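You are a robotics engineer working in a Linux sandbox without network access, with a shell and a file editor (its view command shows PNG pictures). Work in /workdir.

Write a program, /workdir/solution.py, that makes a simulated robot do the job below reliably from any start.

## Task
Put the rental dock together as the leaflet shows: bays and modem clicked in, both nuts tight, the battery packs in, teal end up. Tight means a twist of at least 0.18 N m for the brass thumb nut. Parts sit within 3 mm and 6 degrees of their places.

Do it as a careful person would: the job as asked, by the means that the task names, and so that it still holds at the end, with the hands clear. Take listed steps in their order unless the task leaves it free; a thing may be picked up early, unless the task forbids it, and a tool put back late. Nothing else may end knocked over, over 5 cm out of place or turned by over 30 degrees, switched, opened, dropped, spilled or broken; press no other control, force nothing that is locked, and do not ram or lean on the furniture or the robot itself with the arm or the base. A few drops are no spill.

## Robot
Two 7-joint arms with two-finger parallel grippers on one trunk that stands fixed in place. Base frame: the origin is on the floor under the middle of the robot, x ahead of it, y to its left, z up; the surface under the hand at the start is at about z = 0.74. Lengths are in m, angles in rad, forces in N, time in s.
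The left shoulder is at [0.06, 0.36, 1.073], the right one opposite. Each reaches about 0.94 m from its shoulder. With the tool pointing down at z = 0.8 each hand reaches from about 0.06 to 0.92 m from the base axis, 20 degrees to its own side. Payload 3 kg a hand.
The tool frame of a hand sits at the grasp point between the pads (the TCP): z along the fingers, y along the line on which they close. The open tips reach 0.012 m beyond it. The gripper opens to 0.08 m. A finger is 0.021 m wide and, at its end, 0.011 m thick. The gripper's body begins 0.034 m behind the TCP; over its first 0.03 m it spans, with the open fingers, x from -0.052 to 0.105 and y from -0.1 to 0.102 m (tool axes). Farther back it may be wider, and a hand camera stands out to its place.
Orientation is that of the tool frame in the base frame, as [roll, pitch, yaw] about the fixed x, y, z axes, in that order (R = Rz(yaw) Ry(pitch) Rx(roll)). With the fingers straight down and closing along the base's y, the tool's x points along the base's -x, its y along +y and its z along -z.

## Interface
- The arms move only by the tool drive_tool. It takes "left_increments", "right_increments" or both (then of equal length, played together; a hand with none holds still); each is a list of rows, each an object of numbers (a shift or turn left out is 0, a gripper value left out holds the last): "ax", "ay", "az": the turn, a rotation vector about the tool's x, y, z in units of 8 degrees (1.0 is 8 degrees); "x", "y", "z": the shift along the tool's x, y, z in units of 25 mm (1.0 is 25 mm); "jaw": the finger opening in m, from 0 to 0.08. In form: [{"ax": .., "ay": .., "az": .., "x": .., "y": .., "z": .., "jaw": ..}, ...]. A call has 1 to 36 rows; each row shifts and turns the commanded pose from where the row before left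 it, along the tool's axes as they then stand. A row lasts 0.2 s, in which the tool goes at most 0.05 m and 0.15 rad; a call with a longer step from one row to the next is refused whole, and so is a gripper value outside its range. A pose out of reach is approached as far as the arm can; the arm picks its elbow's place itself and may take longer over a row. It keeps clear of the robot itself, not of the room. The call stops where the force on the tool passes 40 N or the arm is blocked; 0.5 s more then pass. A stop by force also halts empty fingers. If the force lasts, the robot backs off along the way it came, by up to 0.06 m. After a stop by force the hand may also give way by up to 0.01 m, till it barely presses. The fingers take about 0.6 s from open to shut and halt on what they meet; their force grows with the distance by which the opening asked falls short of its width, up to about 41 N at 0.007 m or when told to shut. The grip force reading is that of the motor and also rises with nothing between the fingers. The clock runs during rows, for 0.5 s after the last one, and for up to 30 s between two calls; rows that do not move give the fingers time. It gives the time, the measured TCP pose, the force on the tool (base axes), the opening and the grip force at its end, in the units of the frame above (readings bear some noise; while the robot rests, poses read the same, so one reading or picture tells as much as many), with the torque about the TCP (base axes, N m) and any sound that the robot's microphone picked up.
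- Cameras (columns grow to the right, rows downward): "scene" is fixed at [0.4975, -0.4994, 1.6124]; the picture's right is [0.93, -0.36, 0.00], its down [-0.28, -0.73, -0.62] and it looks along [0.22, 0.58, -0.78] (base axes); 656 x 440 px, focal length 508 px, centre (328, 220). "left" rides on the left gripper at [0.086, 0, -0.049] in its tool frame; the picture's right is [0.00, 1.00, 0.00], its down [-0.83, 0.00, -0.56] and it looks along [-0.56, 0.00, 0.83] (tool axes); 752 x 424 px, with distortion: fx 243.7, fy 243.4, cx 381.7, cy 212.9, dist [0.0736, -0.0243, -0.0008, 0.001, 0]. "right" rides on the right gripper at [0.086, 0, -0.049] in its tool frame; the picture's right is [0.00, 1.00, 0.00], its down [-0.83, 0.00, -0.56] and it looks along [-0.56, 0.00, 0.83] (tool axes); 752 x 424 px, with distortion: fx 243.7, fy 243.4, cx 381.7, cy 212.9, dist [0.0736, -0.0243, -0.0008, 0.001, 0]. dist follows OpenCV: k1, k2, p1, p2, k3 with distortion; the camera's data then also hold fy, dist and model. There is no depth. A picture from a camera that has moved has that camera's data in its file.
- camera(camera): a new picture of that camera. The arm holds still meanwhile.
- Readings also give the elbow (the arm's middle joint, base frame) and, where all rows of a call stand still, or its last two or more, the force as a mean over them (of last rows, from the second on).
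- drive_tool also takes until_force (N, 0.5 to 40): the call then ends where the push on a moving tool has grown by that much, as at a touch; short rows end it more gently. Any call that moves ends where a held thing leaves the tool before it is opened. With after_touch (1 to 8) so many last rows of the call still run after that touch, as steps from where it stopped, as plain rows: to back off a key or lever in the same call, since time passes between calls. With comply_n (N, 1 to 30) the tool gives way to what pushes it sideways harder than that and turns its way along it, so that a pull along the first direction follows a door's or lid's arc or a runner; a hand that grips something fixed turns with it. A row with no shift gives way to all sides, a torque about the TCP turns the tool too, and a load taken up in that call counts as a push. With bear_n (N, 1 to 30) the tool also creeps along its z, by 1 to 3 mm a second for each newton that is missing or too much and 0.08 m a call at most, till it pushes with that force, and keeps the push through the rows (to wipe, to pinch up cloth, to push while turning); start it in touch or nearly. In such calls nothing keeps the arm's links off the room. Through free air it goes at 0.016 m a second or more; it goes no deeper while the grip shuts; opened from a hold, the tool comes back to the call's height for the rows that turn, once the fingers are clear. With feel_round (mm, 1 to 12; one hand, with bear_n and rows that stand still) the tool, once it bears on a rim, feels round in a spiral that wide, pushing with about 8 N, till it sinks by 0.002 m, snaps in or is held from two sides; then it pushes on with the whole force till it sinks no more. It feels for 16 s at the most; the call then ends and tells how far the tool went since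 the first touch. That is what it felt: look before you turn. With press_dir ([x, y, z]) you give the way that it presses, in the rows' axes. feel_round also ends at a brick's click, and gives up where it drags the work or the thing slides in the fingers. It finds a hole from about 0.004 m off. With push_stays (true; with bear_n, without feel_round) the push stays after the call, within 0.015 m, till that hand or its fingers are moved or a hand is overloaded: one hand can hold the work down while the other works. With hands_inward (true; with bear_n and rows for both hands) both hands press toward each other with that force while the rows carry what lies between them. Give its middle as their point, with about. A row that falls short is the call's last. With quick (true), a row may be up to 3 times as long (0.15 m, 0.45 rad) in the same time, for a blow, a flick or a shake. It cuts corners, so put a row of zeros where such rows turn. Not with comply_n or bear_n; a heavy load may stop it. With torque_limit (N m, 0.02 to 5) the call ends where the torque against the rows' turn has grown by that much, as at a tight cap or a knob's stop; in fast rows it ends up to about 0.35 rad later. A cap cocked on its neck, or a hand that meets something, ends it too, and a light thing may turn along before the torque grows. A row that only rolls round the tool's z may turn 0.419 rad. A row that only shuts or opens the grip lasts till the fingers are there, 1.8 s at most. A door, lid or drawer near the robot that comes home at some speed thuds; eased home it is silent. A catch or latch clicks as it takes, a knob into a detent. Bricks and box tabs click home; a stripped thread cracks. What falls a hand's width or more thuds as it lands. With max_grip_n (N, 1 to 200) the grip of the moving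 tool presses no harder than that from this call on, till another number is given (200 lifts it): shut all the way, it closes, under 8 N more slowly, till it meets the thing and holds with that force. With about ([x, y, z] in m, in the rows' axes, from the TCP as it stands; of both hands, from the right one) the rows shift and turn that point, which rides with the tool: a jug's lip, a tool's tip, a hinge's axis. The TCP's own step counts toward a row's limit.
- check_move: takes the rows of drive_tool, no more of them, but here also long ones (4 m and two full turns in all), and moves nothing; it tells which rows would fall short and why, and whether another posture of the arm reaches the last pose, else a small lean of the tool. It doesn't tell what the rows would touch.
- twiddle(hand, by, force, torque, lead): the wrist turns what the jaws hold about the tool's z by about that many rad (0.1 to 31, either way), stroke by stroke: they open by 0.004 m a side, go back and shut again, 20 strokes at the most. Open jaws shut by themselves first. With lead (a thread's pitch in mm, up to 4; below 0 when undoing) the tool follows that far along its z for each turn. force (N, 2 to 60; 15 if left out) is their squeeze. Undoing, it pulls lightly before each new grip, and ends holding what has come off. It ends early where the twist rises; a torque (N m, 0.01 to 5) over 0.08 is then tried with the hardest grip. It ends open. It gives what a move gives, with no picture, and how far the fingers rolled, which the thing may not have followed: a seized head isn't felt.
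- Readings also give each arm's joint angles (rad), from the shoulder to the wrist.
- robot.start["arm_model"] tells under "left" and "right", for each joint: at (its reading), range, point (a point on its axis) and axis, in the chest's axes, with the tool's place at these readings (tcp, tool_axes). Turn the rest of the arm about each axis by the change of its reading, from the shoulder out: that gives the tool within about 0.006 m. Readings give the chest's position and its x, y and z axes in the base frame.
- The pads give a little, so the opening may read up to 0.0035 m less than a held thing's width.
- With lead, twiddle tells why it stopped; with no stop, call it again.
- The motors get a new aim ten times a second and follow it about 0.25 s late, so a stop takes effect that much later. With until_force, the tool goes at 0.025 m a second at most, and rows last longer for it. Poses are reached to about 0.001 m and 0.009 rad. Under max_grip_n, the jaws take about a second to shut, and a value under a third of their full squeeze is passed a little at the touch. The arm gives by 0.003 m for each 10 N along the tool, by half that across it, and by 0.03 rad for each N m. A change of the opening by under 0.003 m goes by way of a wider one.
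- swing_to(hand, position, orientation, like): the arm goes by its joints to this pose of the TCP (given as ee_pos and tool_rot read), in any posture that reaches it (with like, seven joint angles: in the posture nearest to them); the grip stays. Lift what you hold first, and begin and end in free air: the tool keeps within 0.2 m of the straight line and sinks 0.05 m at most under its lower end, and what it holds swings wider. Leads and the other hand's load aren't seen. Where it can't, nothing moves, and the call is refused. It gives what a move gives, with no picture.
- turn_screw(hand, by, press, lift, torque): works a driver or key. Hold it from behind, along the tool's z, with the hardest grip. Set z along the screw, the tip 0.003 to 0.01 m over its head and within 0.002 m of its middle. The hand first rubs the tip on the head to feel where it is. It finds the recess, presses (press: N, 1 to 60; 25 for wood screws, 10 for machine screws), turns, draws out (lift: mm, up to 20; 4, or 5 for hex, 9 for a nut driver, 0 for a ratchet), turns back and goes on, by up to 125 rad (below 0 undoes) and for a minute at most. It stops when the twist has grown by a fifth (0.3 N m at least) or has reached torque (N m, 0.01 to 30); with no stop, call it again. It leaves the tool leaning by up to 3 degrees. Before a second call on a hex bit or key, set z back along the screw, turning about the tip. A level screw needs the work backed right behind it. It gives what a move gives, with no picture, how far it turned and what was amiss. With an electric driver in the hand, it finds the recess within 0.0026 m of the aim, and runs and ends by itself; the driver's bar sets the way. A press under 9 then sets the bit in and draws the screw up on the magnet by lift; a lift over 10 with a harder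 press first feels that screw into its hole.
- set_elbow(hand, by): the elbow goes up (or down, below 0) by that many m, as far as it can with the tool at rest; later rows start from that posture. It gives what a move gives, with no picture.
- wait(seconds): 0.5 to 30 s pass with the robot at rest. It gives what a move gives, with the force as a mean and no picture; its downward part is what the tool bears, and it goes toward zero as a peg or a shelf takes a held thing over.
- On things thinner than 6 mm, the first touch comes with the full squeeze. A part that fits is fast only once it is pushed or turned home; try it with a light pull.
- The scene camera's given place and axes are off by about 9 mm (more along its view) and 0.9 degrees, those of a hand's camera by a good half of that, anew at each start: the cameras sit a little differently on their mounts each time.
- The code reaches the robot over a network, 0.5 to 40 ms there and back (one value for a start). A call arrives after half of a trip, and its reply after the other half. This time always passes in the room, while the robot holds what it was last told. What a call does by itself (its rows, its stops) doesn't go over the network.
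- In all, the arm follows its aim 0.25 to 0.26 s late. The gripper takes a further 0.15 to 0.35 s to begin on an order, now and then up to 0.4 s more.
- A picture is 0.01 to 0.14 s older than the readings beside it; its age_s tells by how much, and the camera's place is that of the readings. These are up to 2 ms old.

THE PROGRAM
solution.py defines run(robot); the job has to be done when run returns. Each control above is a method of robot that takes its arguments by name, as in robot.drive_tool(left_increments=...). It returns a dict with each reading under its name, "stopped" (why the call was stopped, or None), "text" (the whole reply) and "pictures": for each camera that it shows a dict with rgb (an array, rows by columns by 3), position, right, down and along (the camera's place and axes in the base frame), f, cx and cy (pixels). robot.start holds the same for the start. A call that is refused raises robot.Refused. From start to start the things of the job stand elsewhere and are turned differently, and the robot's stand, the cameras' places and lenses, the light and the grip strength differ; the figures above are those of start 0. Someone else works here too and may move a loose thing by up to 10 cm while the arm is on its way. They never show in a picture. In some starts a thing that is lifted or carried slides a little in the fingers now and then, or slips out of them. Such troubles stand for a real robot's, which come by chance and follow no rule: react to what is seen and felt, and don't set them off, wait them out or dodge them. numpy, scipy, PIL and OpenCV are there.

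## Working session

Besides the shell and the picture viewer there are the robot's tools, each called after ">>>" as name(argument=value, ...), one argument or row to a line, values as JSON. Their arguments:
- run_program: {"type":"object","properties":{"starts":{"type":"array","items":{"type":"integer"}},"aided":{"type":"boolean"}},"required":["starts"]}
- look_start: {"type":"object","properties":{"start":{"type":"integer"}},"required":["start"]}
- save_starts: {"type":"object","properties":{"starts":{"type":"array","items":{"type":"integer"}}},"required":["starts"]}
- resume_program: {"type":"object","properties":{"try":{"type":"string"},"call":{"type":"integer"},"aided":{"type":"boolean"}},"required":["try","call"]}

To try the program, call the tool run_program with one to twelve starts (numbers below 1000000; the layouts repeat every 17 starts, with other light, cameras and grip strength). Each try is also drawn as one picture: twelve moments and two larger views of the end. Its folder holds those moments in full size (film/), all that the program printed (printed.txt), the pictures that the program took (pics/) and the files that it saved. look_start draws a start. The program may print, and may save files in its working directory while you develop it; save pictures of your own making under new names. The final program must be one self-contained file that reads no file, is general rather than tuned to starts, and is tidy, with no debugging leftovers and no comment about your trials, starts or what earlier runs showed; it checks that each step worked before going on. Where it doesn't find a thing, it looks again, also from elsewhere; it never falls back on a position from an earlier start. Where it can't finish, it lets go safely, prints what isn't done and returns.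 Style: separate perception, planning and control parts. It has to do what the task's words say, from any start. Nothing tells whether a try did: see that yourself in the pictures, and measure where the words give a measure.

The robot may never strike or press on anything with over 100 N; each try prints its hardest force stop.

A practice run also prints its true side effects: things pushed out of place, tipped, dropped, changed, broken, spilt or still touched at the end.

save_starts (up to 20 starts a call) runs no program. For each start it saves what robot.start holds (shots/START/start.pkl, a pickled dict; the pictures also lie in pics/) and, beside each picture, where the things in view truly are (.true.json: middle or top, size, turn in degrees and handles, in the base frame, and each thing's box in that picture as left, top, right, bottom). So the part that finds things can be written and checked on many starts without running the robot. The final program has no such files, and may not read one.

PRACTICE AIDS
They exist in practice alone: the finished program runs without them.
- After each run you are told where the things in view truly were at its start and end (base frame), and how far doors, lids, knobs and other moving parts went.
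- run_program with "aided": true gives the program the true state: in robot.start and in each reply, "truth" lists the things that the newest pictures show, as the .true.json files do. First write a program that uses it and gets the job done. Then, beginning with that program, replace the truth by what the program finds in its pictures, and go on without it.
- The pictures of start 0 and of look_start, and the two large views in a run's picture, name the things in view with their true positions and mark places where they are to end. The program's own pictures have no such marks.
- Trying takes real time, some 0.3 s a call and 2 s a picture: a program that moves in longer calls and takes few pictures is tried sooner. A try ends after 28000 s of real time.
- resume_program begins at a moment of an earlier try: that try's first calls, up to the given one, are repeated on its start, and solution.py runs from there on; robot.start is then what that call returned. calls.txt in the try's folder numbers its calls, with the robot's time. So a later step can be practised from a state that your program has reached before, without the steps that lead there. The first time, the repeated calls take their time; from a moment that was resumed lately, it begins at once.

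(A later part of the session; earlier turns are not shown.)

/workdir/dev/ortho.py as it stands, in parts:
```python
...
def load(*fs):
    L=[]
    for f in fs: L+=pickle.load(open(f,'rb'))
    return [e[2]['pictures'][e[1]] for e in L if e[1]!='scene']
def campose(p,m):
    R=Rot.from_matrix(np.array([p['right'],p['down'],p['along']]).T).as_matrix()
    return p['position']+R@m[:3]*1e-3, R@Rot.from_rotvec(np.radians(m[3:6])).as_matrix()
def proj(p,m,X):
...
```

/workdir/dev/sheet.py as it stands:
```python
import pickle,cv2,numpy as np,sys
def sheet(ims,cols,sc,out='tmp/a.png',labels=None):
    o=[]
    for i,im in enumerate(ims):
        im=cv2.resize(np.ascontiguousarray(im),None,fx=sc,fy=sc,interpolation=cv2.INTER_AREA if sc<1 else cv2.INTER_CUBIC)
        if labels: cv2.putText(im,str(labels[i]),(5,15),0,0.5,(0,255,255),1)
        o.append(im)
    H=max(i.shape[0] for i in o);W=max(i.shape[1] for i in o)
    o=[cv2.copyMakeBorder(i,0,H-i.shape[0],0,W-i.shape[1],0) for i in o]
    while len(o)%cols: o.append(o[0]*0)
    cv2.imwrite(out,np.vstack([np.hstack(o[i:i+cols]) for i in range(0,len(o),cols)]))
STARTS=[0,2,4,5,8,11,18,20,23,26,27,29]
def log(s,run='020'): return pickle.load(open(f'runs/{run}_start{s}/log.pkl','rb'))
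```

View /workdir/tmp/a.png

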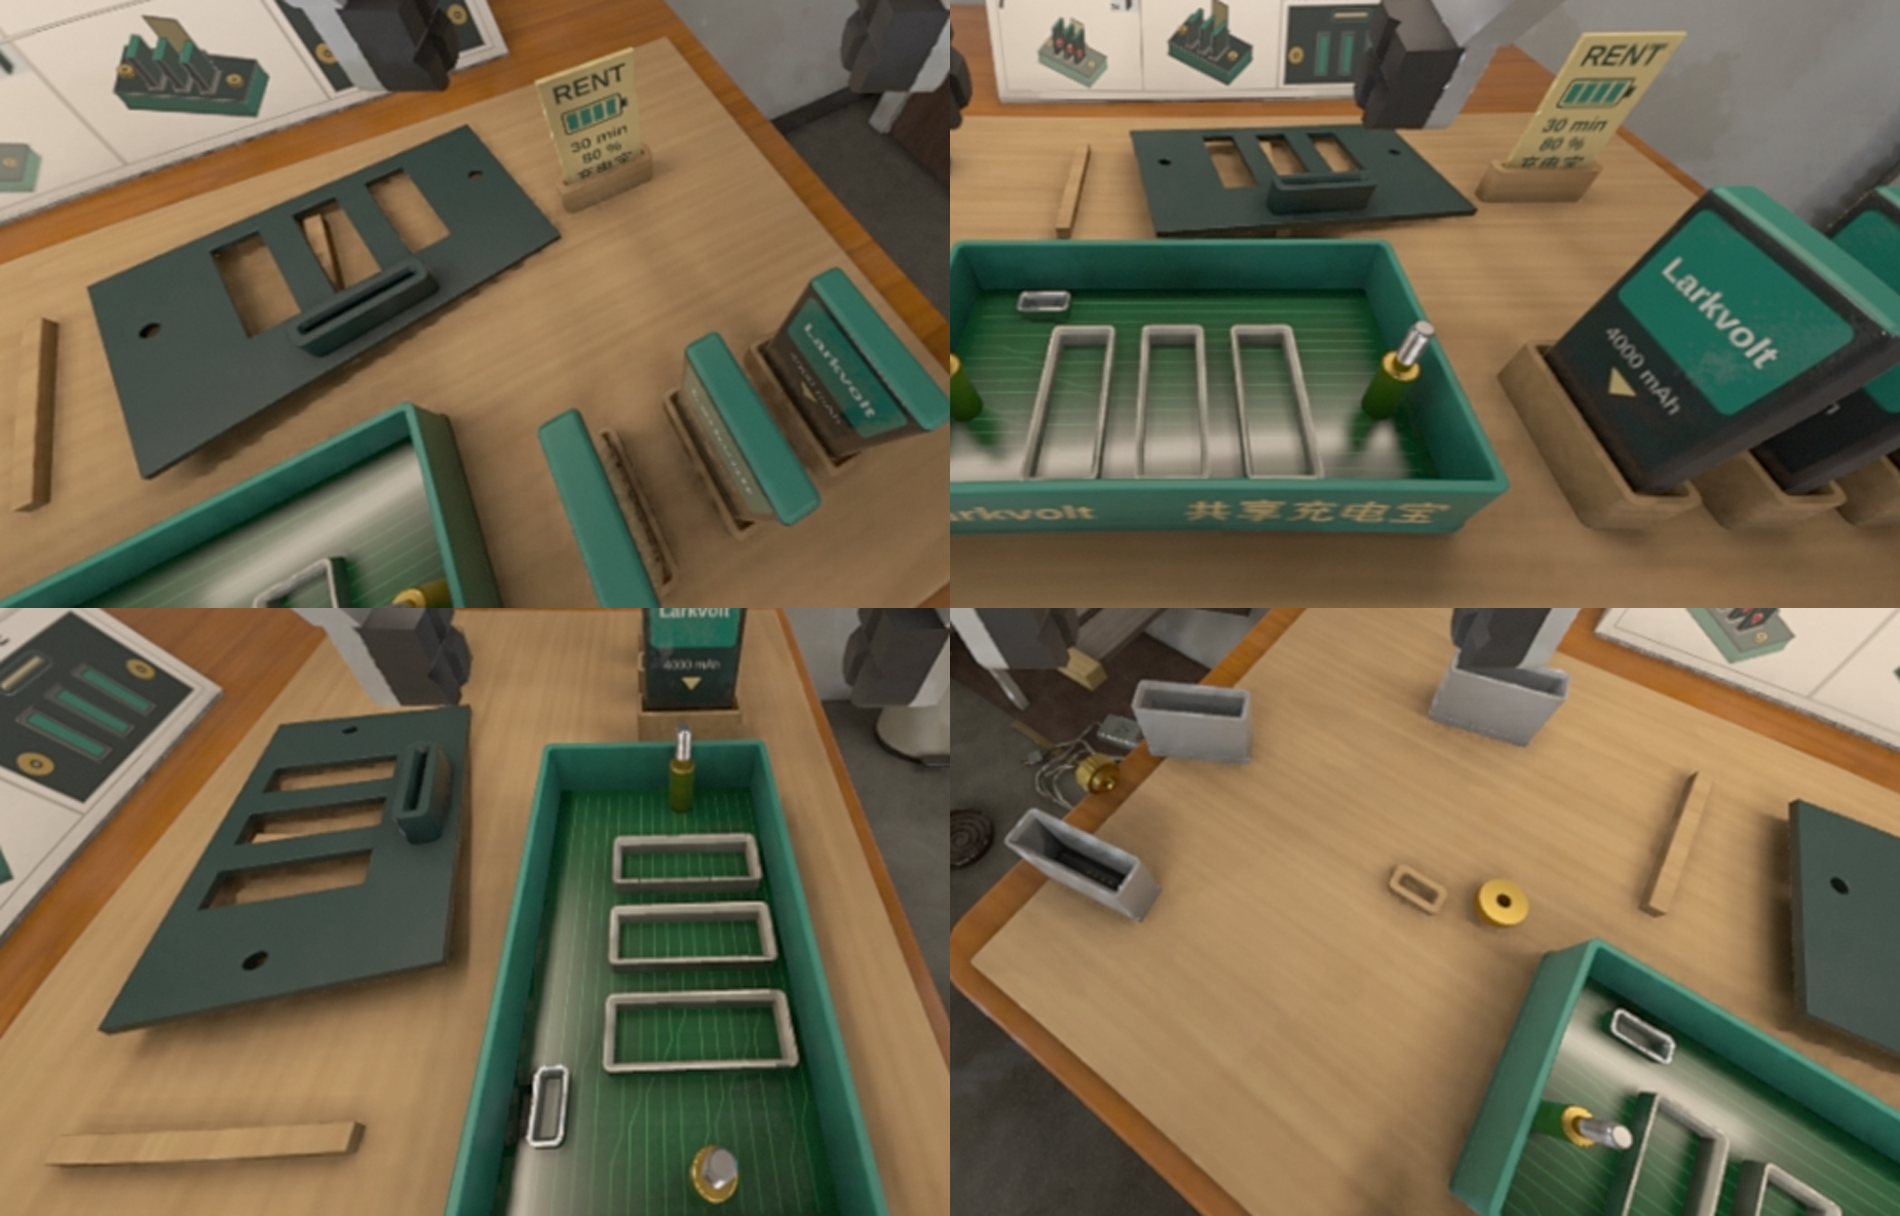

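```bash
mkdir -p /workdir/src && cd /workdir && cat > src/00_geometry.py <<'EOF'
"""Puts the power bank rental dock together.

The file has five parts: geometry, the kit's drawings, perception, planning and control.
The job itself, which ties them together, stands at the end.
"""
from collections import namedtuple
from itertools import product

import cv2
import numpy as np
from scipy.spatial.transform import Rotation

# ======================================================================================
# Geometry: poses are 4 x 4 matrices, lengths are in metres, angles in radians.
# ======================================================================================

MM = 0.001
X, Y, Z = np.eye(3)


def shift(vector):
    pose = np.eye(4)
    pose[:3, 3] = vector
    return pose


def turn(rotation_vector):
    pose = np.eye(4)
    pose[:3, :3] = cv2.Rodrigues(np.asarray(rotation_vector, float))[0]
    return pose


def inverse(pose):
    result = np.eye(4)
    result[:3, :3] = pose[:3, :3].T
    result[:3, 3] = -pose[:3, 3] @ pose[:3, :3]
    return result


def apply(pose, points):
    return np.asarray(points) @ pose[:3, :3].T + pose[:3, 3]


def nudge(step):
    """The pose of a small step given as shift and rotation vector."""
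    return shift(step[:3]) @ turn(step[3:])


def rotation_between(first, second):
    """Rotation vector, in the first pose's axes, that turns it into the second."""
    return Rotation.from_matrix(first[:3, :3].T @ second[:3, :3]).as_rotvec()


def unit(vectors):
    return vectors / np.maximum(np.linalg.norm(vectors, axis=-1, keepdims=True), 1e-12)


def dot(first, second):
    return np.einsum("...i,...i->...", first, second)


def wrap(angle, period=2 * np.pi):
    return (angle + period / 2) % period - period / 2


def heading(pose):
    return np.arctan2(pose[1, 0], pose[0, 0])


def tilt(pose):
    return np.arccos(np.clip(pose[2, 2], -1, 1))


EOF
cat > src/10_kit.py <<'EOF'
# ======================================================================================
# The kit's drawings, in millimetres. A shape's origin is the middle of its underside and
# its axes are those of the finished dock: x to the back, y to the left, z up.
# ======================================================================================

COLOURS = {
    "room": (62, 60, 55), "wood": (185, 140, 92), "table": (145, 80, 34),
    "teal": (55, 125, 103), "circuit": (35, 80, 40), "steel": (165, 162, 155),
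    "grey": (150, 146, 146), "yellow": (215, 175, 65), "brass": (160, 120, 35),
    "green": (48, 62, 54), "black": (28, 28, 28), "card": (240, 215, 135), "hand": (0, 0, 0),
}
MATERIALS = list(COLOURS)

Solid = namedtuple("Solid", "material low high round")
Edges = namedtuple("Edges", "point along first second radius solid")


def box(material, middle, size, bottom, top, round_=False):
    middle, half = np.array(middle, float), np.array(size, float) / 2
    return [Solid(MATERIALS.index(material), np.r_[middle - half, bottom] * MM,
                  np.r_[middle + half, top] * MM, round_)]


def cylinder(material, middle, diameter, bottom, top):
    return box(material, middle, (diameter, diameter), bottom, top, True)


def tube(material, middle, size, wall, bottom, top):
    (x, y), (length, width) = middle, size
    return [solid for side in (-0.5, 0.5) for solid in
            box(material, (x + side * (length - wall), y), (wall, width), bottom, top)
            + box(material, (x, y + side * (width - wall)), (length, wall), bottom, top)]


def box_edges(solid, spacing, radius):
    """Points along a box's rounded edges, each with the normals of its two faces."""
    middle, half = (solid.low + solid.high) / 2, (solid.high - solid.low) / 2
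    axes = np.eye(3)
    for a, sign_b, sign_c in product(range(3), (-1, 1), (-1, 1)):
        span = half[a] - 2.5 * MM
        first, second = sign_b * axes[a - 1], sign_c * axes[a - 2]
        if span > 0.6 * MM:
            for place in np.linspace(-span, span, 2 + int(2 * span / spacing)):
                yield (middle + (first + second) * (half - radius) + place * axes[a],
                       axes[a], first, second, radius)


def cylinder_edges(solid, spacing, radius):
    """Points on a cylinder's rims, and on its axis for the outline of its side."""
    middle, half = (solid.low + solid.high) / 2, (solid.high - solid.low) / 2
    for angle in np.linspace(0, 2 * np.pi, max(10, int(7 * half[0] / spacing)), endpoint=False):
        out = np.array([np.cos(angle), np.sin(angle), 0])
        for face in (Z, -Z):
            yield middle + (out + face) * (half - radius), np.cross(Z, out), out, face, radius
    span = half[2] - 2.5 * MM
    if span > 0.6 * MM:
        for place, along in product(np.linspace(-span, span, 2 + int(2 * span / spacing)), (Z, -Z)):
            yield middle + place * Z, along, 0 * Z, 0 * Z, half[0]


class Shape:
    """A union of boxes and upright cylinders, with sample points along its edges."""

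    def __init__(self, name, solids, spacing=3.0, rounding=1.0):
        self.name = name
        self.materials, self.lows, self.highs, self.rounds = map(np.array, zip(*solids))
        self.low, self.high = self.lows.min(0), self.highs.max(0)
        self.middle, self.size = (self.low + self.high) / 2, self.high - self.low
        samples = [(*edge, index) for index, solid in enumerate(solids) for edge in
                   (cylinder_edges if solid.round else box_edges)(solid, spacing * MM, rounding * MM)]
        self.edges = Edges(*map(np.array, zip(*samples)))


class Thing:
    """A shape at a pose in the robot's base frame."""

    def __init__(self, shape, pose):
        self.shape, self.pose = shape, pose

    @property
    def middle(self):
        return apply(self.pose, self.shape.middle)


EOF
cat > dev/shapes.py <<'EOF'
# parametric shapes for measuring
def mk_case(p):
    s=tube("teal",(0,0),(p['w'],p['l']),p['wall'],0,p['h'])+box("circuit",(0,0),(124,224),1,p['floor'])
    for y in (-1,0,1): s+=tube("steel",(p['sx'],y*p['sp']),(p['sl'],p['sw']),p['st'],p['floor'],p['sz'])
    s+=tube("steel",(p['mx'],p['my']),(p['mw'],p['ml']),p['mt'],p['floor'],p['mz'])
    for y in (-1,1): s+=cylinder("brass",(p['px'],y*p['py']),p['pd'],p['floor'],p['pz'])+cylinder("steel",(p['px'],y*p['py']),p['td'],p['pz'],p['tz'])
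    return Shape('case',s,5,p['r'])
P_case=dict(w=130,l=230,wall=3,h=45,floor=12,sx=-15,sp=45,sl=79,sw=32,st=4,sz=20,mx=44,my=70,mw=13.5,ml=27.4,mt=2,mz=19.5,px=-15,py=95,pd=14,pz=45,td=8,tz=71,r=1)
def mk_bay(p):
    return Shape('bay',tube("grey",(0,0),(p['l'],p['w']),p['wall'],0,p['h'])+box("black",(0,0),(64,17),1,p['floor']),3,p['r'])
P_bay=dict(l=70,w=23,wall=3,h=50,floor=8,r=1)
def mk_modem(p): return Shape('modem',box("yellow",(0,0),(p['w'],p['l']),p['z'],p['h']),2,p['r'])
P_modem=dict(w=14,l=30,z=5,h=31,r=1)
def mk_nut(p): return Shape('nut',cylinder("brass",(0,0),p['d'],p['z'],p['h'])+cylinder('black',(0,0),p['hole'],p['h']-1,p['h']+0.05),2,p['r'])
P_nut=dict(d=26,z=0,h=16,hole=8,r=0.5)
def mk_cover(p):
    t=p['t']; x0,x1=p['ox']-p['ol']/2,p['ox']+p['ol']/2; W=p['w']/2; L=p['l']/2
    s=box("green",((x0-W)/2,0),(x0+W,2*L),0,t)+box("green",((x1+W)/2,0),(W-x1,2*L),0,t)
    ys=[-L,-p['op']-p['ow']/2,-p['op']+p['ow']/2,-p['ow']/2,p['ow']/2,p['op']-p['ow']/2,p['op']+p['ow']/2,L]
    for a,b in zip(ys[::2],ys[1::2]): s+=box("green",(0,(a+b)/2),(2*W,b-a),0,t)
    s+=tube("green",(p['gx'],0),(p['gw'],p['gl']),p['gt'],t,p['gz'])+box("black",(p['gx'],0),(p['gw']-2*p['gt'],p['gl']-2*p['gt']),t,p['gz']-2)
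    for y in (-1,1): s+=cylinder("black",(p['hx'],y*p['hy']),p['hd'],t-1,t+0.05)
    return Shape('cover',s,5,p['r'])
P_cover=dict(w=130,l=230,t=4,ox=-15,ol=72.5,ow=26,op=45,gx=50,gw=12,gl=68,gt=3.5,gz=26,hx=-15,hy=95,hd=9,r=0.5)
def mk_sign(p): return Shape('sign',box("card",(0,0),(p['t'],p['w']),0,p['h']),3,p['r'])
P_sign=dict(t=3,w=56,h=110,r=0.3)
def mk_pack(p): return Shape('pack',box("black",(0,0),(p['l'],p['w']),0,p['z'])+box("teal",(0,0),(p['l2'],p['w2']),p['z'],p['h']),3,p['r'])
P_pack=dict(l=62,w=15,l2=62,w2=15,z=110,h=120,r=1.5)
def mk_board(p):
    s=box("wood",(85,0),(p['bw'],p['bl']),-8,0)+box("table",(250,0),(790,800),-30,-8)
    for y in (-1,1): s+=box("wood",(p['rx'],y*p['ry']),(p['rl'],p['rw']),0,p['rz'])
    s+=tube("wood",(p['mx'],p['my']),(p['mw'],p['ml']),p['mt'],0,p['mz'])
    s+=tube("wood",(165,-260),(p['sw'],p['sl']),p['st'],0,p['sz'])
    for y in (-180,-235,-290): s+=tube("wood",(-25,y),(p['pl'],p['pw']),p['pt'],0,p['pz'])
    return Shape('board',s,4,p['r'])
P_board=dict(bw=420,bl=760,rx=170,ry=70,rl=100,rw=8,rz=10,mx=50,my=160,mw=15,ml=28,mt=3,mz=6,sw=13,sl=66,st=4,sz=28,pl=73,pw=26,pt=4,pz=28,r=1)
EOF
cat > src/20_perception.py <<'EOF'
# ======================================================================================
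# Perception: the drawings are fitted to the hand cameras' pictures.
# ======================================================================================

OPPONENT = np.array([[0.25, 0.25, 0.25], [0.707, 0, -0.707], [-0.408, 0.816, -0.408]], np.float32)
PALETTE = np.array(list(COLOURS.values()), np.float32) @ OPPONENT.T
HAND_MATERIAL = MATERIALS.index("hand")


def finger_shape(opening):
    """The fingers, a little oversize, as they hide the scene."""
    inner = opening / MM / 2
    return Shape("fingers", [
        solid for side in (-1, 1)
        for thickness, back, front in ((17, -3, 13.5), (26, -13, -3), (31, -45, -13))
        for solid in box("hand", (0, side * (inner + thickness / 2)), (24, thickness), back, front)
    ], spacing=100)


class Camera:
    """A hand's camera; mount is how it sits compared with what the robot reports."""

    def __init__(self):
        self.mount = np.eye(4)
        self.gain = np.ones(3, np.float32)


class View:
    """One picture, balanced on the board's wood, with the fingers that show in it."""

    def __init__(self, picture, camera, fingers):
        self.camera, self.fingers = camera, fingers
        self.reported = shift(picture["position"])
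        axes = np.column_stack([picture["right"], picture["down"], picture["along"]])
        self.reported[:3, :3] = Rotation.from_matrix(axes).as_matrix()
        self.focal = np.array([picture["f"], picture.get("fy", picture["f"])])
        self.centre = np.array([picture["cx"], picture["cy"]])
        self.distortion = np.array(picture.get("dist", np.zeros(5)), float)
        rgb = cv2.GaussianBlur(np.asarray(picture["rgb"], np.float32), (0, 0), 0.6)
        red, green, blue = rgb[::4, ::4].reshape(-1, 3).T
        wood = (red > 60) & (abs(green - 0.76 * red) < 0.1 * red) & (abs(blue - 0.5 * red) < 0.14 * red)
        if wood.sum() > 1500:
            seen = np.array([np.percentile(channel[wood], 70) for channel in (red, green, blue)])
            camera.gain = (COLOURS["wood"] / seen).astype(np.float32)
        self.rgb = rgb * camera.gain
        self.image = self.rgb @ OPPONENT.T

    @property
    def pose(self):
        return self.reported @ self.camera.mount

    def project(self, points):
        """Pixel places of points; those behind the camera land far outside the picture."""
        local = apply(inverse(self.pose), points)
        depth = np.maximum(local[..., 2], 1e-3)
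        x, y = local[..., 0] / depth, local[..., 1] / depth
        k1, k2, p1, p2 = self.distortion[:4]
        r2 = np.minimum(x * x + y * y, 3.6)
        radial = 1 + r2 * (k1 + k2 * r2)
        return self.centre + self.focal * np.stack([x * radial + 2 * p1 * x * y + p2 * (r2 + 2 * x * x),
                                                    y * radial + 2 * p2 * x * y + p1 * (r2 + 2 * y * y)], -1)

    def contains(self, pixels, border=0):
        height, width = self.image.shape[:2]
        return ((pixels >= border) & (pixels <= np.array([width, height]) - 1 - border)).all(-1)


Hits = namedtuple("Hits", "distance material owner solid normal")


def cast(things, origin, directions):
    """What each ray from the origin meets first."""
    count = len(directions)
    hits = Hits(np.full(count, np.inf), np.zeros(count, int), np.full(count, -1), np.full(count, -1),
                np.tile(Z, (count, 1)))
    for owner, thing in enumerate(things):
        shape = thing.shape
        start, rays = apply(inverse(thing.pose), origin), directions @ thing.pose[:3, :3] + 1e-12
        a, b = (shape.low - start) / rays, (shape.high - start) / rays
        chosen = np.flatnonzero(np.minimum(a, b).max(1) < np.maximum(a, b).min(1))
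        if not len(chosen):
            continue
        rays = rays[chosen]
        a, b = (shape.lows - start) / rays[:, None], (shape.highs - start) / rays[:, None]
        near, far = np.minimum(a, b), np.maximum(a, b)
        offsets = (start - (shape.lows + shape.highs) / 2)[:, :2]
        for k in np.flatnonzero(shape.rounds):
            square = dot(rays[:, :2], rays[:, :2])
            closest = -rays[:, :2] @ offsets[k] / square
            radius = (shape.highs[k, 0] - shape.lows[k, 0]) / 2
            half = np.sqrt(np.maximum(closest ** 2 - (offsets[k] @ offsets[k] - radius ** 2) / square, 0))
            near[:, k, :2], far[:, k, :2] = (closest - half)[:, None], (closest + half)[:, None]
        entry = near.max(2)
        entry[(entry >= far.min(2)) | (entry <= 0)] = np.inf
        solid, distance = entry.argmin(1), entry.min(1)
        nearer = np.flatnonzero(distance < hits.distance[chosen])
        chosen, solid, distance, rays = chosen[nearer], solid[nearer], distance[nearer], rays[nearer]
        axis = near[nearer, solid].argmax(1)
        normal = -np.eye(3)[axis] * np.sign(rays)
        curved = shape.rounds[solid] & (axis < 2)
        normal[curved, :2] = unit(offsets[solid] + rays[:, :2] * distance[:, None])[curved]
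        hits.distance[chosen], hits.material[chosen] = distance, shape.materials[solid]
        hits.owner[chosen], hits.solid[chosen] = owner, solid
        hits.normal[chosen] = normal @ thing.pose[:3, :3].T
    return hits


def expected_colour(hits):
    return PALETTE[hits.material] * (0.65 + 0.35 * np.maximum(hits.normal[:, 2:], -0.4))


Outline = namedtuple("Outline", "points pixels normals contrast")


def outline(thing, view, others):
    """The points of a thing's edges that should show in a view, with the colour step there."""
    edges, eye = thing.shape.edges, view.pose[:3, 3]
    to_eye = unit(apply(inverse(thing.pose), eye) - edges.point)
    corner = edges.first + edges.second
    sees_first, sees_second = dot(edges.first, to_eye) > 0, dot(edges.second, to_eye) > 0
    across = unit(np.cross(edges.along, to_eye))
    across[dot(across, corner) < 0] *= -1
    crease = (sees_first & sees_second)[:, None]
    points = apply(thing.pose, edges.point + edges.radius[:, None] * np.where(crease, unit(corner), across))
    keep = (sees_first | sees_second | ~corner.any(1)) & (abs(dot(edges.along, to_eye)) < 0.97)
    keep &= view.contains(view.project(points), 5)
    sharp = apply(thing.pose, edges.point + edges.radius[:, None]
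                  * np.where(corner.any(1)[:, None], corner, across))[keep]
    points = points[keep]
    across, along = (vectors[keep] @ thing.pose[:3, :3].T for vectors in (across, edges.along))
    distance = np.linalg.norm(sharp - eye, axis=1)
    aside = across * distance[:, None] / view.focal[0]
    scene = [thing, *others, *view.fingers]
    inside, outside = (cast(scene, eye, unit(sharp + side * aside - eye)) for side in (-1, 1))
    contrast = expected_colour(outside) - expected_colour(inside)
    shows = (inside.owner == 0) & (inside.solid == edges.solid[keep]) & (outside.distance > distance - 5 * MM)
    shows &= (outside.material != HAND_MATERIAL) & (np.linalg.norm(contrast, axis=1) > 7)
    points, across, along = points[shows], across[shows], along[shows]
    pixels = view.project(points)
    normals = unit(view.project(points + 1e-4 * along) - pixels)[:, ::-1] * (1, -1)
    normals[dot(normals, view.project(points + 1e-4 * across) - pixels) < 0] *= -1
    return Outline(points, pixels, normals, contrast[shows])


def find_edges(view, line, reach):
    """How far along its normal each outline point finds its colour step, and whether it does."""
    if not len(line.points):
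        return np.zeros(0), np.zeros(0, bool)
    places = np.arange(-reach - 1, reach + 1.1, 0.5)
    grid = line.pixels[:, None] + places[:, None] * line.normals[:, None]
    sideways = line.normals[:, None, ::-1] * (1, -1)
    profile = sum(cv2.remap(view.image, (grid + side * sideways).astype(np.float32), None, cv2.INTER_CUBIC)
                  for side in (-1, 0, 1)) / 3
    steps, places = profile[:, 2:] - profile[:, :-2], places[2:-2]
    strength = dot(steps, unit(line.contrast)[:, None])
    likeness = (strength / (np.linalg.norm(steps, axis=2) + 1e-6))[:, 1:-1]
    before, here, after = strength[:, :-2], strength[:, 1:-1], strength[:, 2:]
    floor = np.maximum(1.5, 0.06 * np.linalg.norm(line.contrast, axis=1))[:, None]
    peaks = (here >= before) & (here > after) & (here > floor) & (likeness > 0.5)
    merit = np.where(peaks, here * likeness ** 2, 0) * np.exp(-(places / reach) ** 2)
    rows, best = np.arange(len(merit)), merit.argmax(1)
    before, here, after = before[rows, best], here[rows, best], after[rows, best]
    return places[best] + 0.25 * (before - after) / np.minimum(before - 2 * here + after, -1e-6), peaks[rows, best]


def agreement(thing, views, others):
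    """The share of a thing's outline that the pictures confirm, and how many points do."""
    confirmed = []
    for view in views:
        offsets, found = find_edges(view, outline(thing, view, others), 2)
        confirmed.extend(found & (abs(offsets) < 1.0))
    return sum(confirmed) / max(len(confirmed), 10), sum(confirmed)


MOUNT_SPREAD = np.array([8 * MM] * 3 + [0.015] * 3)


def refine(thing, views, others, spread, reaches=(4, 2, 2), frame=None, cameras=()):
    """Moves a thing, and the mounts of the cameras named, till its outline lies on the edges.

    spread tells how far the thing may shift along and turn about the axes of frame.
    Returns the covariance of that step."""
    frame = shift(thing.middle) if frame is None else frame
    within, mounts = inverse(frame) @ thing.pose, [camera.mount for camera in cameras]
    stiffness = np.diag(np.concatenate([spread] + [MOUNT_SPREAD] * len(cameras)) ** -2.0)
    state, information = np.zeros(len(stiffness)), stiffness
    for reach in reaches:
        gaps, slopes = [], []
        for view in views:
            line = outline(thing, view, others)
            offsets, found = find_edges(view, line, reach)
            points, pixels, normals = line.points[found], line.pixels[found], line.normals[found]
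            gradient = np.stack([dot(view.project(points + 1e-5 * axis) - pixels, normals) / 1e-5
                                 for axis in (X, Y, Z)], -1)
            moved = frame @ shift(state[:3])
            movers = [(moved, 1)] + [(view.pose, -(camera is view.camera)) for camera in cameras]
            slopes.append(np.hstack([sign * part @ pose[:3, :3] for pose, sign in movers
                                     for part in (gradient, np.cross(points - pose[:3, 3], gradient))]))
            gaps.append(offsets[found])
        gaps, slopes = np.concatenate(gaps), np.concatenate(slopes)
        step = np.zeros(len(state))
        for scale in np.geomspace(reach, 0.35 * reach, 8):
            weights = 1 / (1 + ((gaps - slopes @ step) / scale) ** 2) ** 2
            information = slopes.T @ (slopes * weights[:, None]) + stiffness
            step = np.linalg.solve(information, slopes.T @ (weights * gaps) - stiffness @ state)
        state += step
        thing.pose = frame @ nudge(state[:6]) @ within
        for index, (camera, mount) in enumerate(zip(cameras, mounts), 1):
            camera.mount = mount @ nudge(state[6 * index:6 * index + 6])
    return np.linalg.inv(information)[:6, :6]


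EOF
cat > dev/lib.py <<'EOF'
import glob,pickle,sys,time,os
for f in sorted(glob.glob('/workdir/src/[0-4]*.py')): exec(compile(open(f).read(),f,'exec'))
exec(open('/workdir/dev/shapes.py').read())
sys.path.insert(0,'/workdir/dev')
from sheet import sheet,STARTS,log
np.set_printoptions(suppress=True,linewidth=200,precision=2)
def toolpose(r,h):
    T=shift(r[h+'_ee_pos']); T[:3,:3]=Rotation.from_euler('xyz',r[h+'_tool_rot']).as_matrix(); return T
def mkview(e,cams):
    h=e[1]; v=View(e[2]['pictures'][h],cams[h],[Thing(finger_shape(e[3][h+'_width']),toolpose(e[3],h))]); v.hand=h; v.name=e[0]; v.truth=e[2].get('truth'); v.tool=toolpose(e[3],h); return v
def vec(T): return np.r_[T[:3,3]*1e3,np.degrees(Rotation.from_matrix(T[:3,:3]).as_rotvec())]
def overlay(v,things,others=(),sc=2,crop=None,match=True):
    im=cv2.resize((255*(np.clip(v.rgb,0,255)/255)**0.8).astype(np.uint8)[...,::-1],None,fx=sc,fy=sc,interpolation=cv2.INTER_CUBIC)
    allp=[]
    for t in things:
        l=outline(t,v,[o for o in list(things)+list(others) if o is not t]); o,f=find_edges(v,l,2); allp+=list(l.pixels)
        for p,ok in zip(l.pixels,f&(abs(o)<1)): cv2.circle(im,tuple(int(x) for x in np.round(((p+0.5)*sc-0.5)*4)),5,(0,255,0) if ok else (0,0,255),-1,cv2.LINE_AA,2)
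    if crop and allp:
        c=(np.min(allp,0)+np.max(allp,0))/2*sc; im=cv2.getRectSubPix(im,crop,(round(c[0])+.5,round(c[1])+.5))
    return im[::-1,::-1]
def tru(T,name): return [t for t in T if name in t['name']]
EOF
cat > dev/t1.py <<'EOF'
exec(open('dev/lib.py').read())
CASE=mk_case(P_case); BOARD=mk_board(P_board)
out={}
for s in STARTS:
    L=log(s); cams={h:Camera() for h in ('left','right')}
    V=[mkview(e,cams) for e in L[1:-1]]
    c=tru(L[0][2]['truth'],'case')[0]['centre']
    true=shift([c[0],c[1],0.748])
    t0=time.time(); res=[]
    for h in cams:
        case=Thing(CASE,true@nudge([0.006,-0.005,0,0,0,0.02])); board=Thing(BOARD,true)
        W=[v for v in V if v.hand==h and v.name in('ring','over')]
        cov=refine(case,W,[board],np.array([.02,.02,.01,.002,.002,.1]),(14,10,7,5,3,2,2),cameras=[cams[h]])
        print(s,h,vec(cams[h].mount),vec(inverse(true)@case.pose),np.round(agreement(case,W,[board]),2),cams[h].gain,round(time.time()-t0,1))
    out[s]={h:cams[h].mount for h in cams}
    if s==2: sheet([overlay(V[i],[case],[board],2,(900,700)) for i in (3,5,10,14)],2,1)
pickle.dump(out,open('tmp/mounts.pkl','wb'))
EOF
python dev/t1.py
```

```text
0 left [-10.15   2.81  -3.8    0.48   0.13   0.52] [-0.04  0.12  0.7   0.12  0.18 -0.18] [   0.65 3445.  ] [1.27 1.35 1.42] 1.5
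0 right [-2.08  3.91  1.53  0.12  0.67 -0.25] [ 0.2   0.31  0.5   0.02  0.28 -0.06] [   0.62 3303.  ] [1.16 1.23 1.29] 3.0
2 left [-1.5   1.95  0.66 -0.17  0.04 -0.06] [ 0.82 -0.06  0.38  0.22  0.25  0.09] [   0.61 3272.  ] [1.24 1.26 1.34] 1.5
2 right [-1.07  2.32  2.35  0.19 -0.51  0.28] [ 0.71  0.12 -0.12  0.08  0.21 -0.27] [   0.67 3610.  ] [1.38 1.42 1.5 ] 3.2
4 left [-0.15 -4.9  -3.8  -1.03  0.57 -0.07] [-0.77 -0.66  1.58 -0.01  0.03 -0.16] [   0.55 3056.  ] [1.01 0.97 0.92] 1.6
4 right [-0.08 -3.86  6.45 -0.18 -0.11  0.55] [-0.48 -0.64  0.16 -0.08 -0.02 -0.25] [   0.59 3128.  ] [1.28 1.26 1.24] 3.1
5 left [-5.48 -3.32  8.08  0.17  0.39 -0.34] [ 0.06 -0.87  0.34  0.17  0.26  0.  ] [   0.58 3187.  ] [1.12 1.13 1.16] 1.5
5 right [ 2.59 -1.4  -3.65 -0.21 -0.33 -0.1 ] [-0.08 -0.88 -0.27  0.1   0.32 -0.19] [   0.68 3754.  ] [1.2  1.26 1.33] 3.0
8 left [-0.75 -3.63 -2.69  0.4  -0.34  0.86] [ 0.08 -0.61  0.43  0.16  0.19  0.11] [   0.68 3685.  ] [1.15 1.2  1.33] 1.8
8 right [ 1.9   0.56 -7.21  0.7  -0.34 -0.  ] [-0.21 -0.65 -0.07  0.17  0.13  0.01] [   0.71 3763.  ] [1.38 1.49 1.65] 3.3
11 left [ 3.76  2.79  2.16  0.18 -0.09  0.37] [-0.19 -0.37  0.14  0.24  0.11 -0.06] [   0.64 3413.  ] [1.   0.94 0.93] 1.6
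11 right [ 0.15  4.4   3.94  0.47 -0.43  0.49] [-0.26 -0.48 -0.22  0.04  0.19 -0.25] [   0.65 3451.  ] [1.27 1.25 1.3 ] 3.1
18 left [-2.08 -2.99  3.95 -0.16  0.24 -0.29] [-0.23 -1.01 -0.32  0.18  0.05 -0.21] [   0.58 3118.  ] [1.21 1.24 1.31] 1.8
18 right [ 1.33  1.04 -0.46 -0.02 -0.12 -0.27] [-0.09 -0.72 -0.16 -0.    0.16  0.02] [   0.59 3135.  ] [1.41 1.56 1.68] 3.5
20 left [ 4.68  0.46  0.05 -0.27  0.41 -0.14] [ 0.34  0.51 -0.15  0.14  0.2  -0.04] [   0.61 3292.  ] [1.15 1.11 1.16] 2.0
20 right [  2.5   -2.61 -13.05  -0.11  -0.19  -0.22] [ 0.67  0.63  0.18 -0.1  -0.    0.1 ] [   0.67 3684.  ] [1.32 1.36 1.48] 4.2
23 left [ 1.11 -0.23 -3.99 -0.41  0.05 -0.08] [-0.87 -0.58  1.37  0.06  0.02 -0.04] [   0.62 3313.  ] [1.17 1.13 1.12] 2.0
23 right [ 4.02  0.43  0.93 -0.03 -0.78 -0.02] [-0.7  -0.38  0.04 -0.19  0.17 -0.22] [   0.62 3293.  ] [1.26 1.26 1.29] 3.9
26 left [ 1.95 -0.48  2.07  0.33  0.09 -0.01] [ 0.46 -0.28  0.99  0.18  0.08  0.03] [   0.6 3228. ] [1.09 1.01 0.98] 2.2
26 right [-1.91 -2.18  2.4   0.27 -0.23  0.3 ] [ 0.41 -0.25 -0.1   0.08  0.28 -0.4 ] [   0.62 3314.  ] [1.3  1.23 1.21] 4.2
27 left [-3.19 -2.1  -1.6   0.31  0.43  0.16] [-0.32 -0.25  1.31  0.13  0.22 -0.14] [   0.7 3786. ] [1.07 1.   0.97] 1.9
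27 right [-4.16  2.39 -2.89  0.02 -0.45  0.3 ] [-0.44 -0.26 -0.52 -0.04  0.08 -0.17] [   0.61 3252.  ] [1.19 1.15 1.15] 4.0
29 left [ 3.23 -0.67 -7.32 -0.04  0.05 -0.48] [ 0.56 -0.35  0.19  0.05  0.14  0.06] [   0.68 3767.  ] [1.12 1.03 0.96] 2.0
29 right [-1.57  3.67  1.3  -0.03 -0.22 -0.11] [ 0.45 -0.4  -0.28 -0.06  0.19 -0.03] [   0.67 3630.  ] [1.39 1.3  1.28] 3.9
```

View /workdir/tmp/a.png

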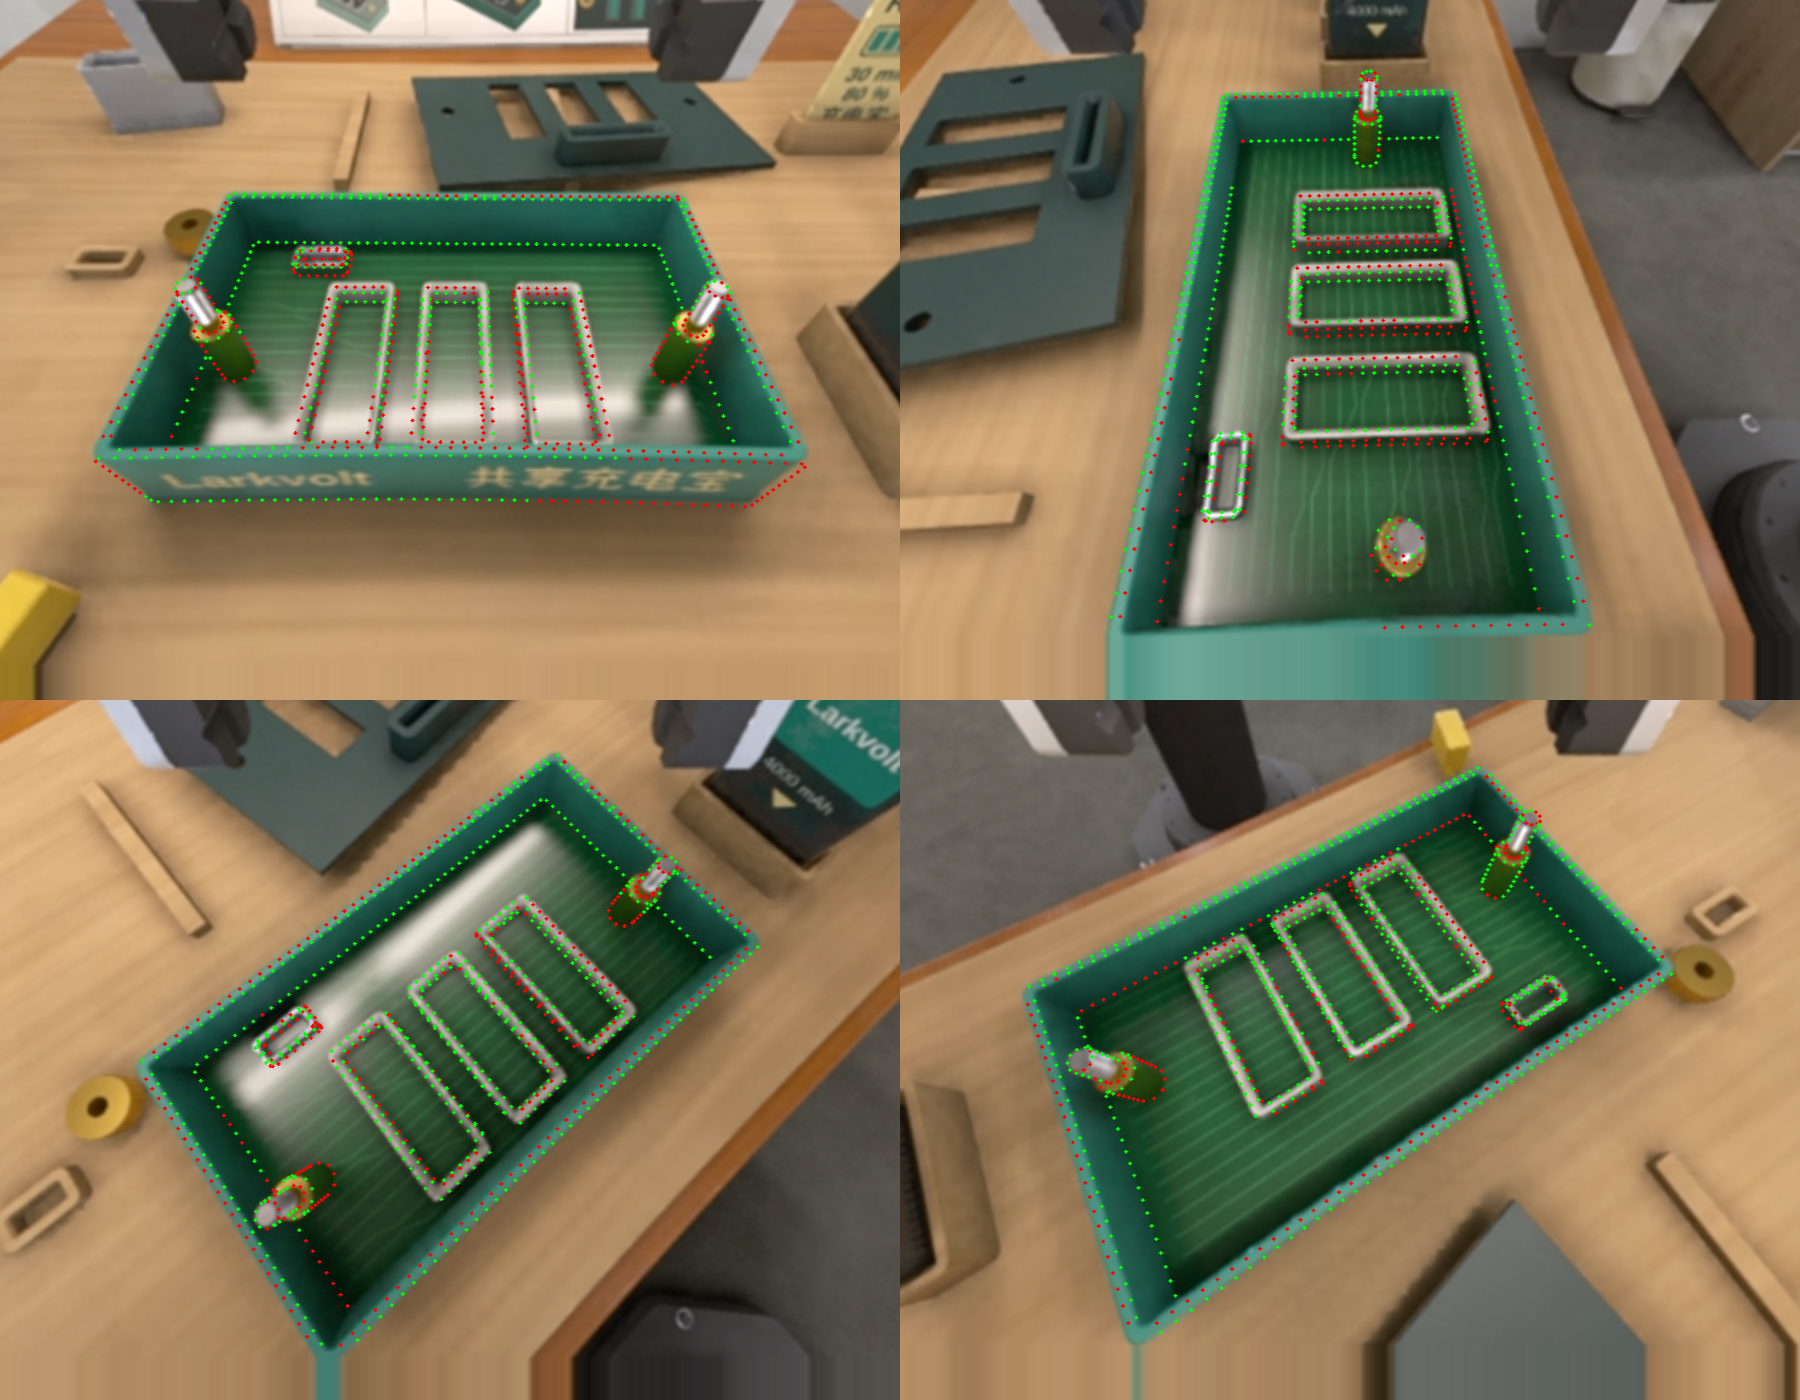

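```bash
cd /workdir && cat >> dev/lib.py <<'EOF'
from scipy.spatial import cKDTree
def edge_points(shape,pose,eye):
    edges=shape.edges
    to_eye = unit(apply(inverse(pose), eye) - edges.point)
    corner = edges.first + edges.second
    a,b = dot(edges.first, to_eye) > 0, dot(edges.second, to_eye) > 0
    across = unit(np.cross(edges.along, to_eye)); across[dot(across, corner) < 0] *= -1
    return apply(pose, edges.point + edges.radius[:, None] * np.where((a&b)[:,None], unit(corner), across))
def measure(mk,P,groups,free,pspread=(1,1,1,1,1,1),vsig=None,iters=5,reach=2,sig=1.0,verbose=True):
    """groups: list of (thing, views, others). per-group pose, optional per-view pose, shared shape params"""
    P=dict(P); P0=dict(P); keys=list(free); K=len(keys)
    for it in range(iters):
        S=mk(P); Sd=[mk({**P,k:P[k]+1e-4}) for k in keys]; sg=[1]*K
        for i,k in enumerate(keys):
            if len(Sd[i].edges.point)!=len(S.edges.point): Sd[i]=mk({**P,k:P[k]-1e-4}); sg[i]=-1
        H=np.eye(K)/sig**2; g=-np.array([P[k]-P0[k] for k in keys])/sig**2; back=[]; allr=[]
        for thing,views,others in groups:
            thing.shape=S; n=6+(6*len(views) if vsig is not None else 0); A=[];B=[];r=[]
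            for j,v in enumerate(views):
                l=outline(thing,v,others); o,f=find_edges(v,l,reach)
                if not f.any(): continue
                pts,px,nn,o=l.points[f],l.pixels[f],l.normals[f],o[f]; eye=v.pose[:3,3]
                E=edge_points(S,thing.pose,eye); idx=cKDTree(E).query(pts)[1]
                G=np.stack([dot(v.project(pts+1e-5*a)-px,nn)/1e-5 for a in (X,Y,Z)],-1)
                A.append(np.stack([dot(G,edge_points(s,thing.pose,eye)[idx]-E[idx])/1e-4*q for s,q in zip(Sd,sg)],-1) if K else np.zeros((len(o),0)))
                b=np.zeros((len(o),n)); b[:,:3]=G*1e-3; b[:,3:6]=np.cross(pts-thing.middle,G)*np.pi/180
                if vsig is not None:
                    R=v.pose[:3,:3]; b[:,6+6*j:9+6*j]=-G@R*1e-3; b[:,9+6*j:12+6*j]=-np.cross(pts-eye,G)@R*np.pi/180
                B.append(b); r.append(o)
            if not r: back.append(None); continue
            A=np.vstack(A);B=np.vstack(B);r=np.concatenate(r); w=1/(1+(r/(0.45*reach))**2)**2; allr.append(r)
            pri=np.r_[np.array(pspread,float)**-2,np.tile(np.array(vsig,float)**-2,len(views)) if vsig is not None else []]
            x0=np.r_[np.zeros(6),np.concatenate([getattr(v,'dev',np.zeros(6)) for v in views]) if vsig is not None else []]
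            C=np.linalg.inv(B.T@(B*w[:,None])+np.diag(pri)); AB=A.T@(B*w[:,None]); gb=B.T@(w*r)-pri*x0
            H+=A.T@(A*w[:,None])-AB@C@AB.T; g+=A.T@(w*r)-AB@C@gb; back.append((C,AB,gb))
        d=np.linalg.solve(H,g) if K else np.zeros(0)
        for k,x in zip(keys,d): P[k]+=x
        sc=np.array([1e-3]*3+[np.pi/180]*3)
        for (thing,views,others),bk in zip(groups,back):
            if bk is None: continue
            C,AB,gb=bk; x=C@(gb-AB.T@d); m=shift(thing.middle)
            thing.pose=m@nudge(x[:6]*sc)@inverse(m)@thing.pose
            if vsig is not None:
                for j,v in enumerate(views):
                    v.dev=getattr(v,'dev',np.zeros(6))+x[6+6*j:12+6*j]; v.reported=v.reported@nudge(x[6+6*j:12+6*j]*sc)
        r=np.concatenate(allr)
        if verbose: print(it,len(r),'median',np.median(abs(r)).round(3),'<1px',(abs(r)<1).mean().round(3))
    if verbose: print({k:round(float(P[k]),2) for k in keys})
    for g_ in groups: g_[0].shape=mk(P)
    return P
def dataset(starts=STARTS,run='020'):
    M=pickle.load(open('/workdir/tmp/mounts.pkl','rb')); D={}
    for s in starts:
        L=log(s,run); cams={h:Camera() for h in ('left','right')}
        for h in cams: cams[h].mount=M[s][h]
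        V=[mkview(e,cams) for e in L[1:] if e[1]!='scene']
        T=L[0][2]['truth']; c=tru(T,'case')[0]['centre']
        D[s]=dict(V=V,cams=cams,T=T,true=shift([c[0],c[1],0.748]),L=L)
    return D
EOF
cat > dev/t2.py <<'EOF'
exec(open('dev/lib.py').read())
D=dataset([0,2,4,8,27]); BOARD=mk_board(P_board)
G=[(Thing(mk_case(P_case),d['true'].copy()),[v for v in d['V'] if v.name=='ring'],[Thing(BOARD,d['true'])]) for d in D.values()]
P=measure(mk_case,P_case,G,[],pspread=[1e-3]*6,vsig=[2,2,2,.5,.5,.5],iters=4)
P=measure(mk_case,P_case,G,[k for k in P_case if k not in('h',)],pspread=[1e-3]*6,vsig=[2,2,2,.5,.5,.5],iters=5)
for g in G[:3]:
    for v in g[1]: print(v.hand,v.dev)
sheet([overlay(G[1][1][i],[G[1][0]],G[1][2],2,(900,700)) for i in (1,3,5,9)],2,1)
EOF
python dev/t2.py
```

```text
0 37731 median 0.699 <1px 0.661
1 38624 median 0.614 <1px 0.692
2 38826 median 0.581 <1px 0.708
3 38998 median 0.566 <1px 0.715
{}
0 39064 median 0.56 <1px 0.72
1 39518 median 0.368 <1px 0.854
2 39685 median 0.291 <1px 0.872
3 39724 median 0.279 <1px 0.88
4 39562 median 0.276 <1px 0.884
{'w': 131.61, 'l': 232.74, 'wall': 3.96, 'floor': 11.15, 'sx': -15.11, 'sp': 45.62, 'sl': 78.97, 'sw': 31.62, 'st': 3.57, 'sz': 20.56, 'mx': 44.41, 'my': 70.81, 'mw': 13.33, 'ml': 27.23, 'mt': 2.3, 'mz': 19.53, 'px': -15.25, 'py': 96.17, 'pd': 14.18, 'pz': 44.47, 'td': 7.37, 'tz': 69.39, 'r': 0.15}
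left [ 0.85 -0.36 -0.77  0.01 -0.12 -0.21]
left [ 0.37 -0.89 -1.92 -0.14 -0.1  -0.18]
left [-0.11  0.7  -1.16  0.06 -0.02 -0.17]
left [-0.37  0.5  -1.25  0.13  0.07  0.02]
left [ 0.15  0.42 -0.71  0.21 -0.03 -0.27]
right [-1.36 -1.87 -0.77 -0.38  0.23  0.01]
right [-1.09 -2.51 -1.51 -0.46  0.21 -0.04]
right [ 0.05 -2.87 -0.78 -0.44  0.07 -0.05]
right [ 0.01 -2.36 -0.9  -0.4   0.11 -0.1 ]
right [ 0.2  -1.63 -0.56 -0.41  0.02  0.03]
left [ 1.35 -1.54 -1.53 -0.27 -0.09  0.05]
left [ 0.29 -2.33 -2.28 -0.33 -0.11  0.07]
left [-0.64 -3.38 -1.41 -0.34 -0.13  0.06]
left [-0.67 -1.84 -2.15 -0.44 -0.04  0.02]
left [-0.17 -0.94 -1.52 -0.44 -0.11  0.13]
right [-0.86 -2.12 -1.58 -0.37  0.06 -0.21]
right [-0.79 -2.15 -2.02 -0.37  0.25 -0.23]
right [-0.3  -1.75 -1.32 -0.27  0.26 -0.21]
right [-0.54 -1.46 -1.38 -0.33  0.34 -0.17]
right [-0.93 -1.45 -1.48 -0.57  0.31 -0.12]
left [ 0.06  0.71 -0.52  0.03 -0.02 -0.1 ]
left [ 0.66  0.5  -0.45  0.15 -0.01 -0.05]
left [-0.01 -0.63 -0.91 -0.02  0.17  0.09]
left [ 0.15  0.21 -0.47  0.75  0.19 -0.41]
left [ 1.1  -0.18 -0.09  0.23 -0.22 -0.03]
right [ 0.65  0.02 -0.41  0.08 -0.04 -0.27]
right [ 0.52  0.19 -1.51 -0.08  0.25 -0.16]
right [ 0.18  0.74 -1.15 -0.06  0.14 -0.18]
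right [-0.88 -0.3  -2.71 -0.19 -0.02 -0.32]
right [-0.6  -0.06 -2.41 -0.03  0.01 -0.26]
```

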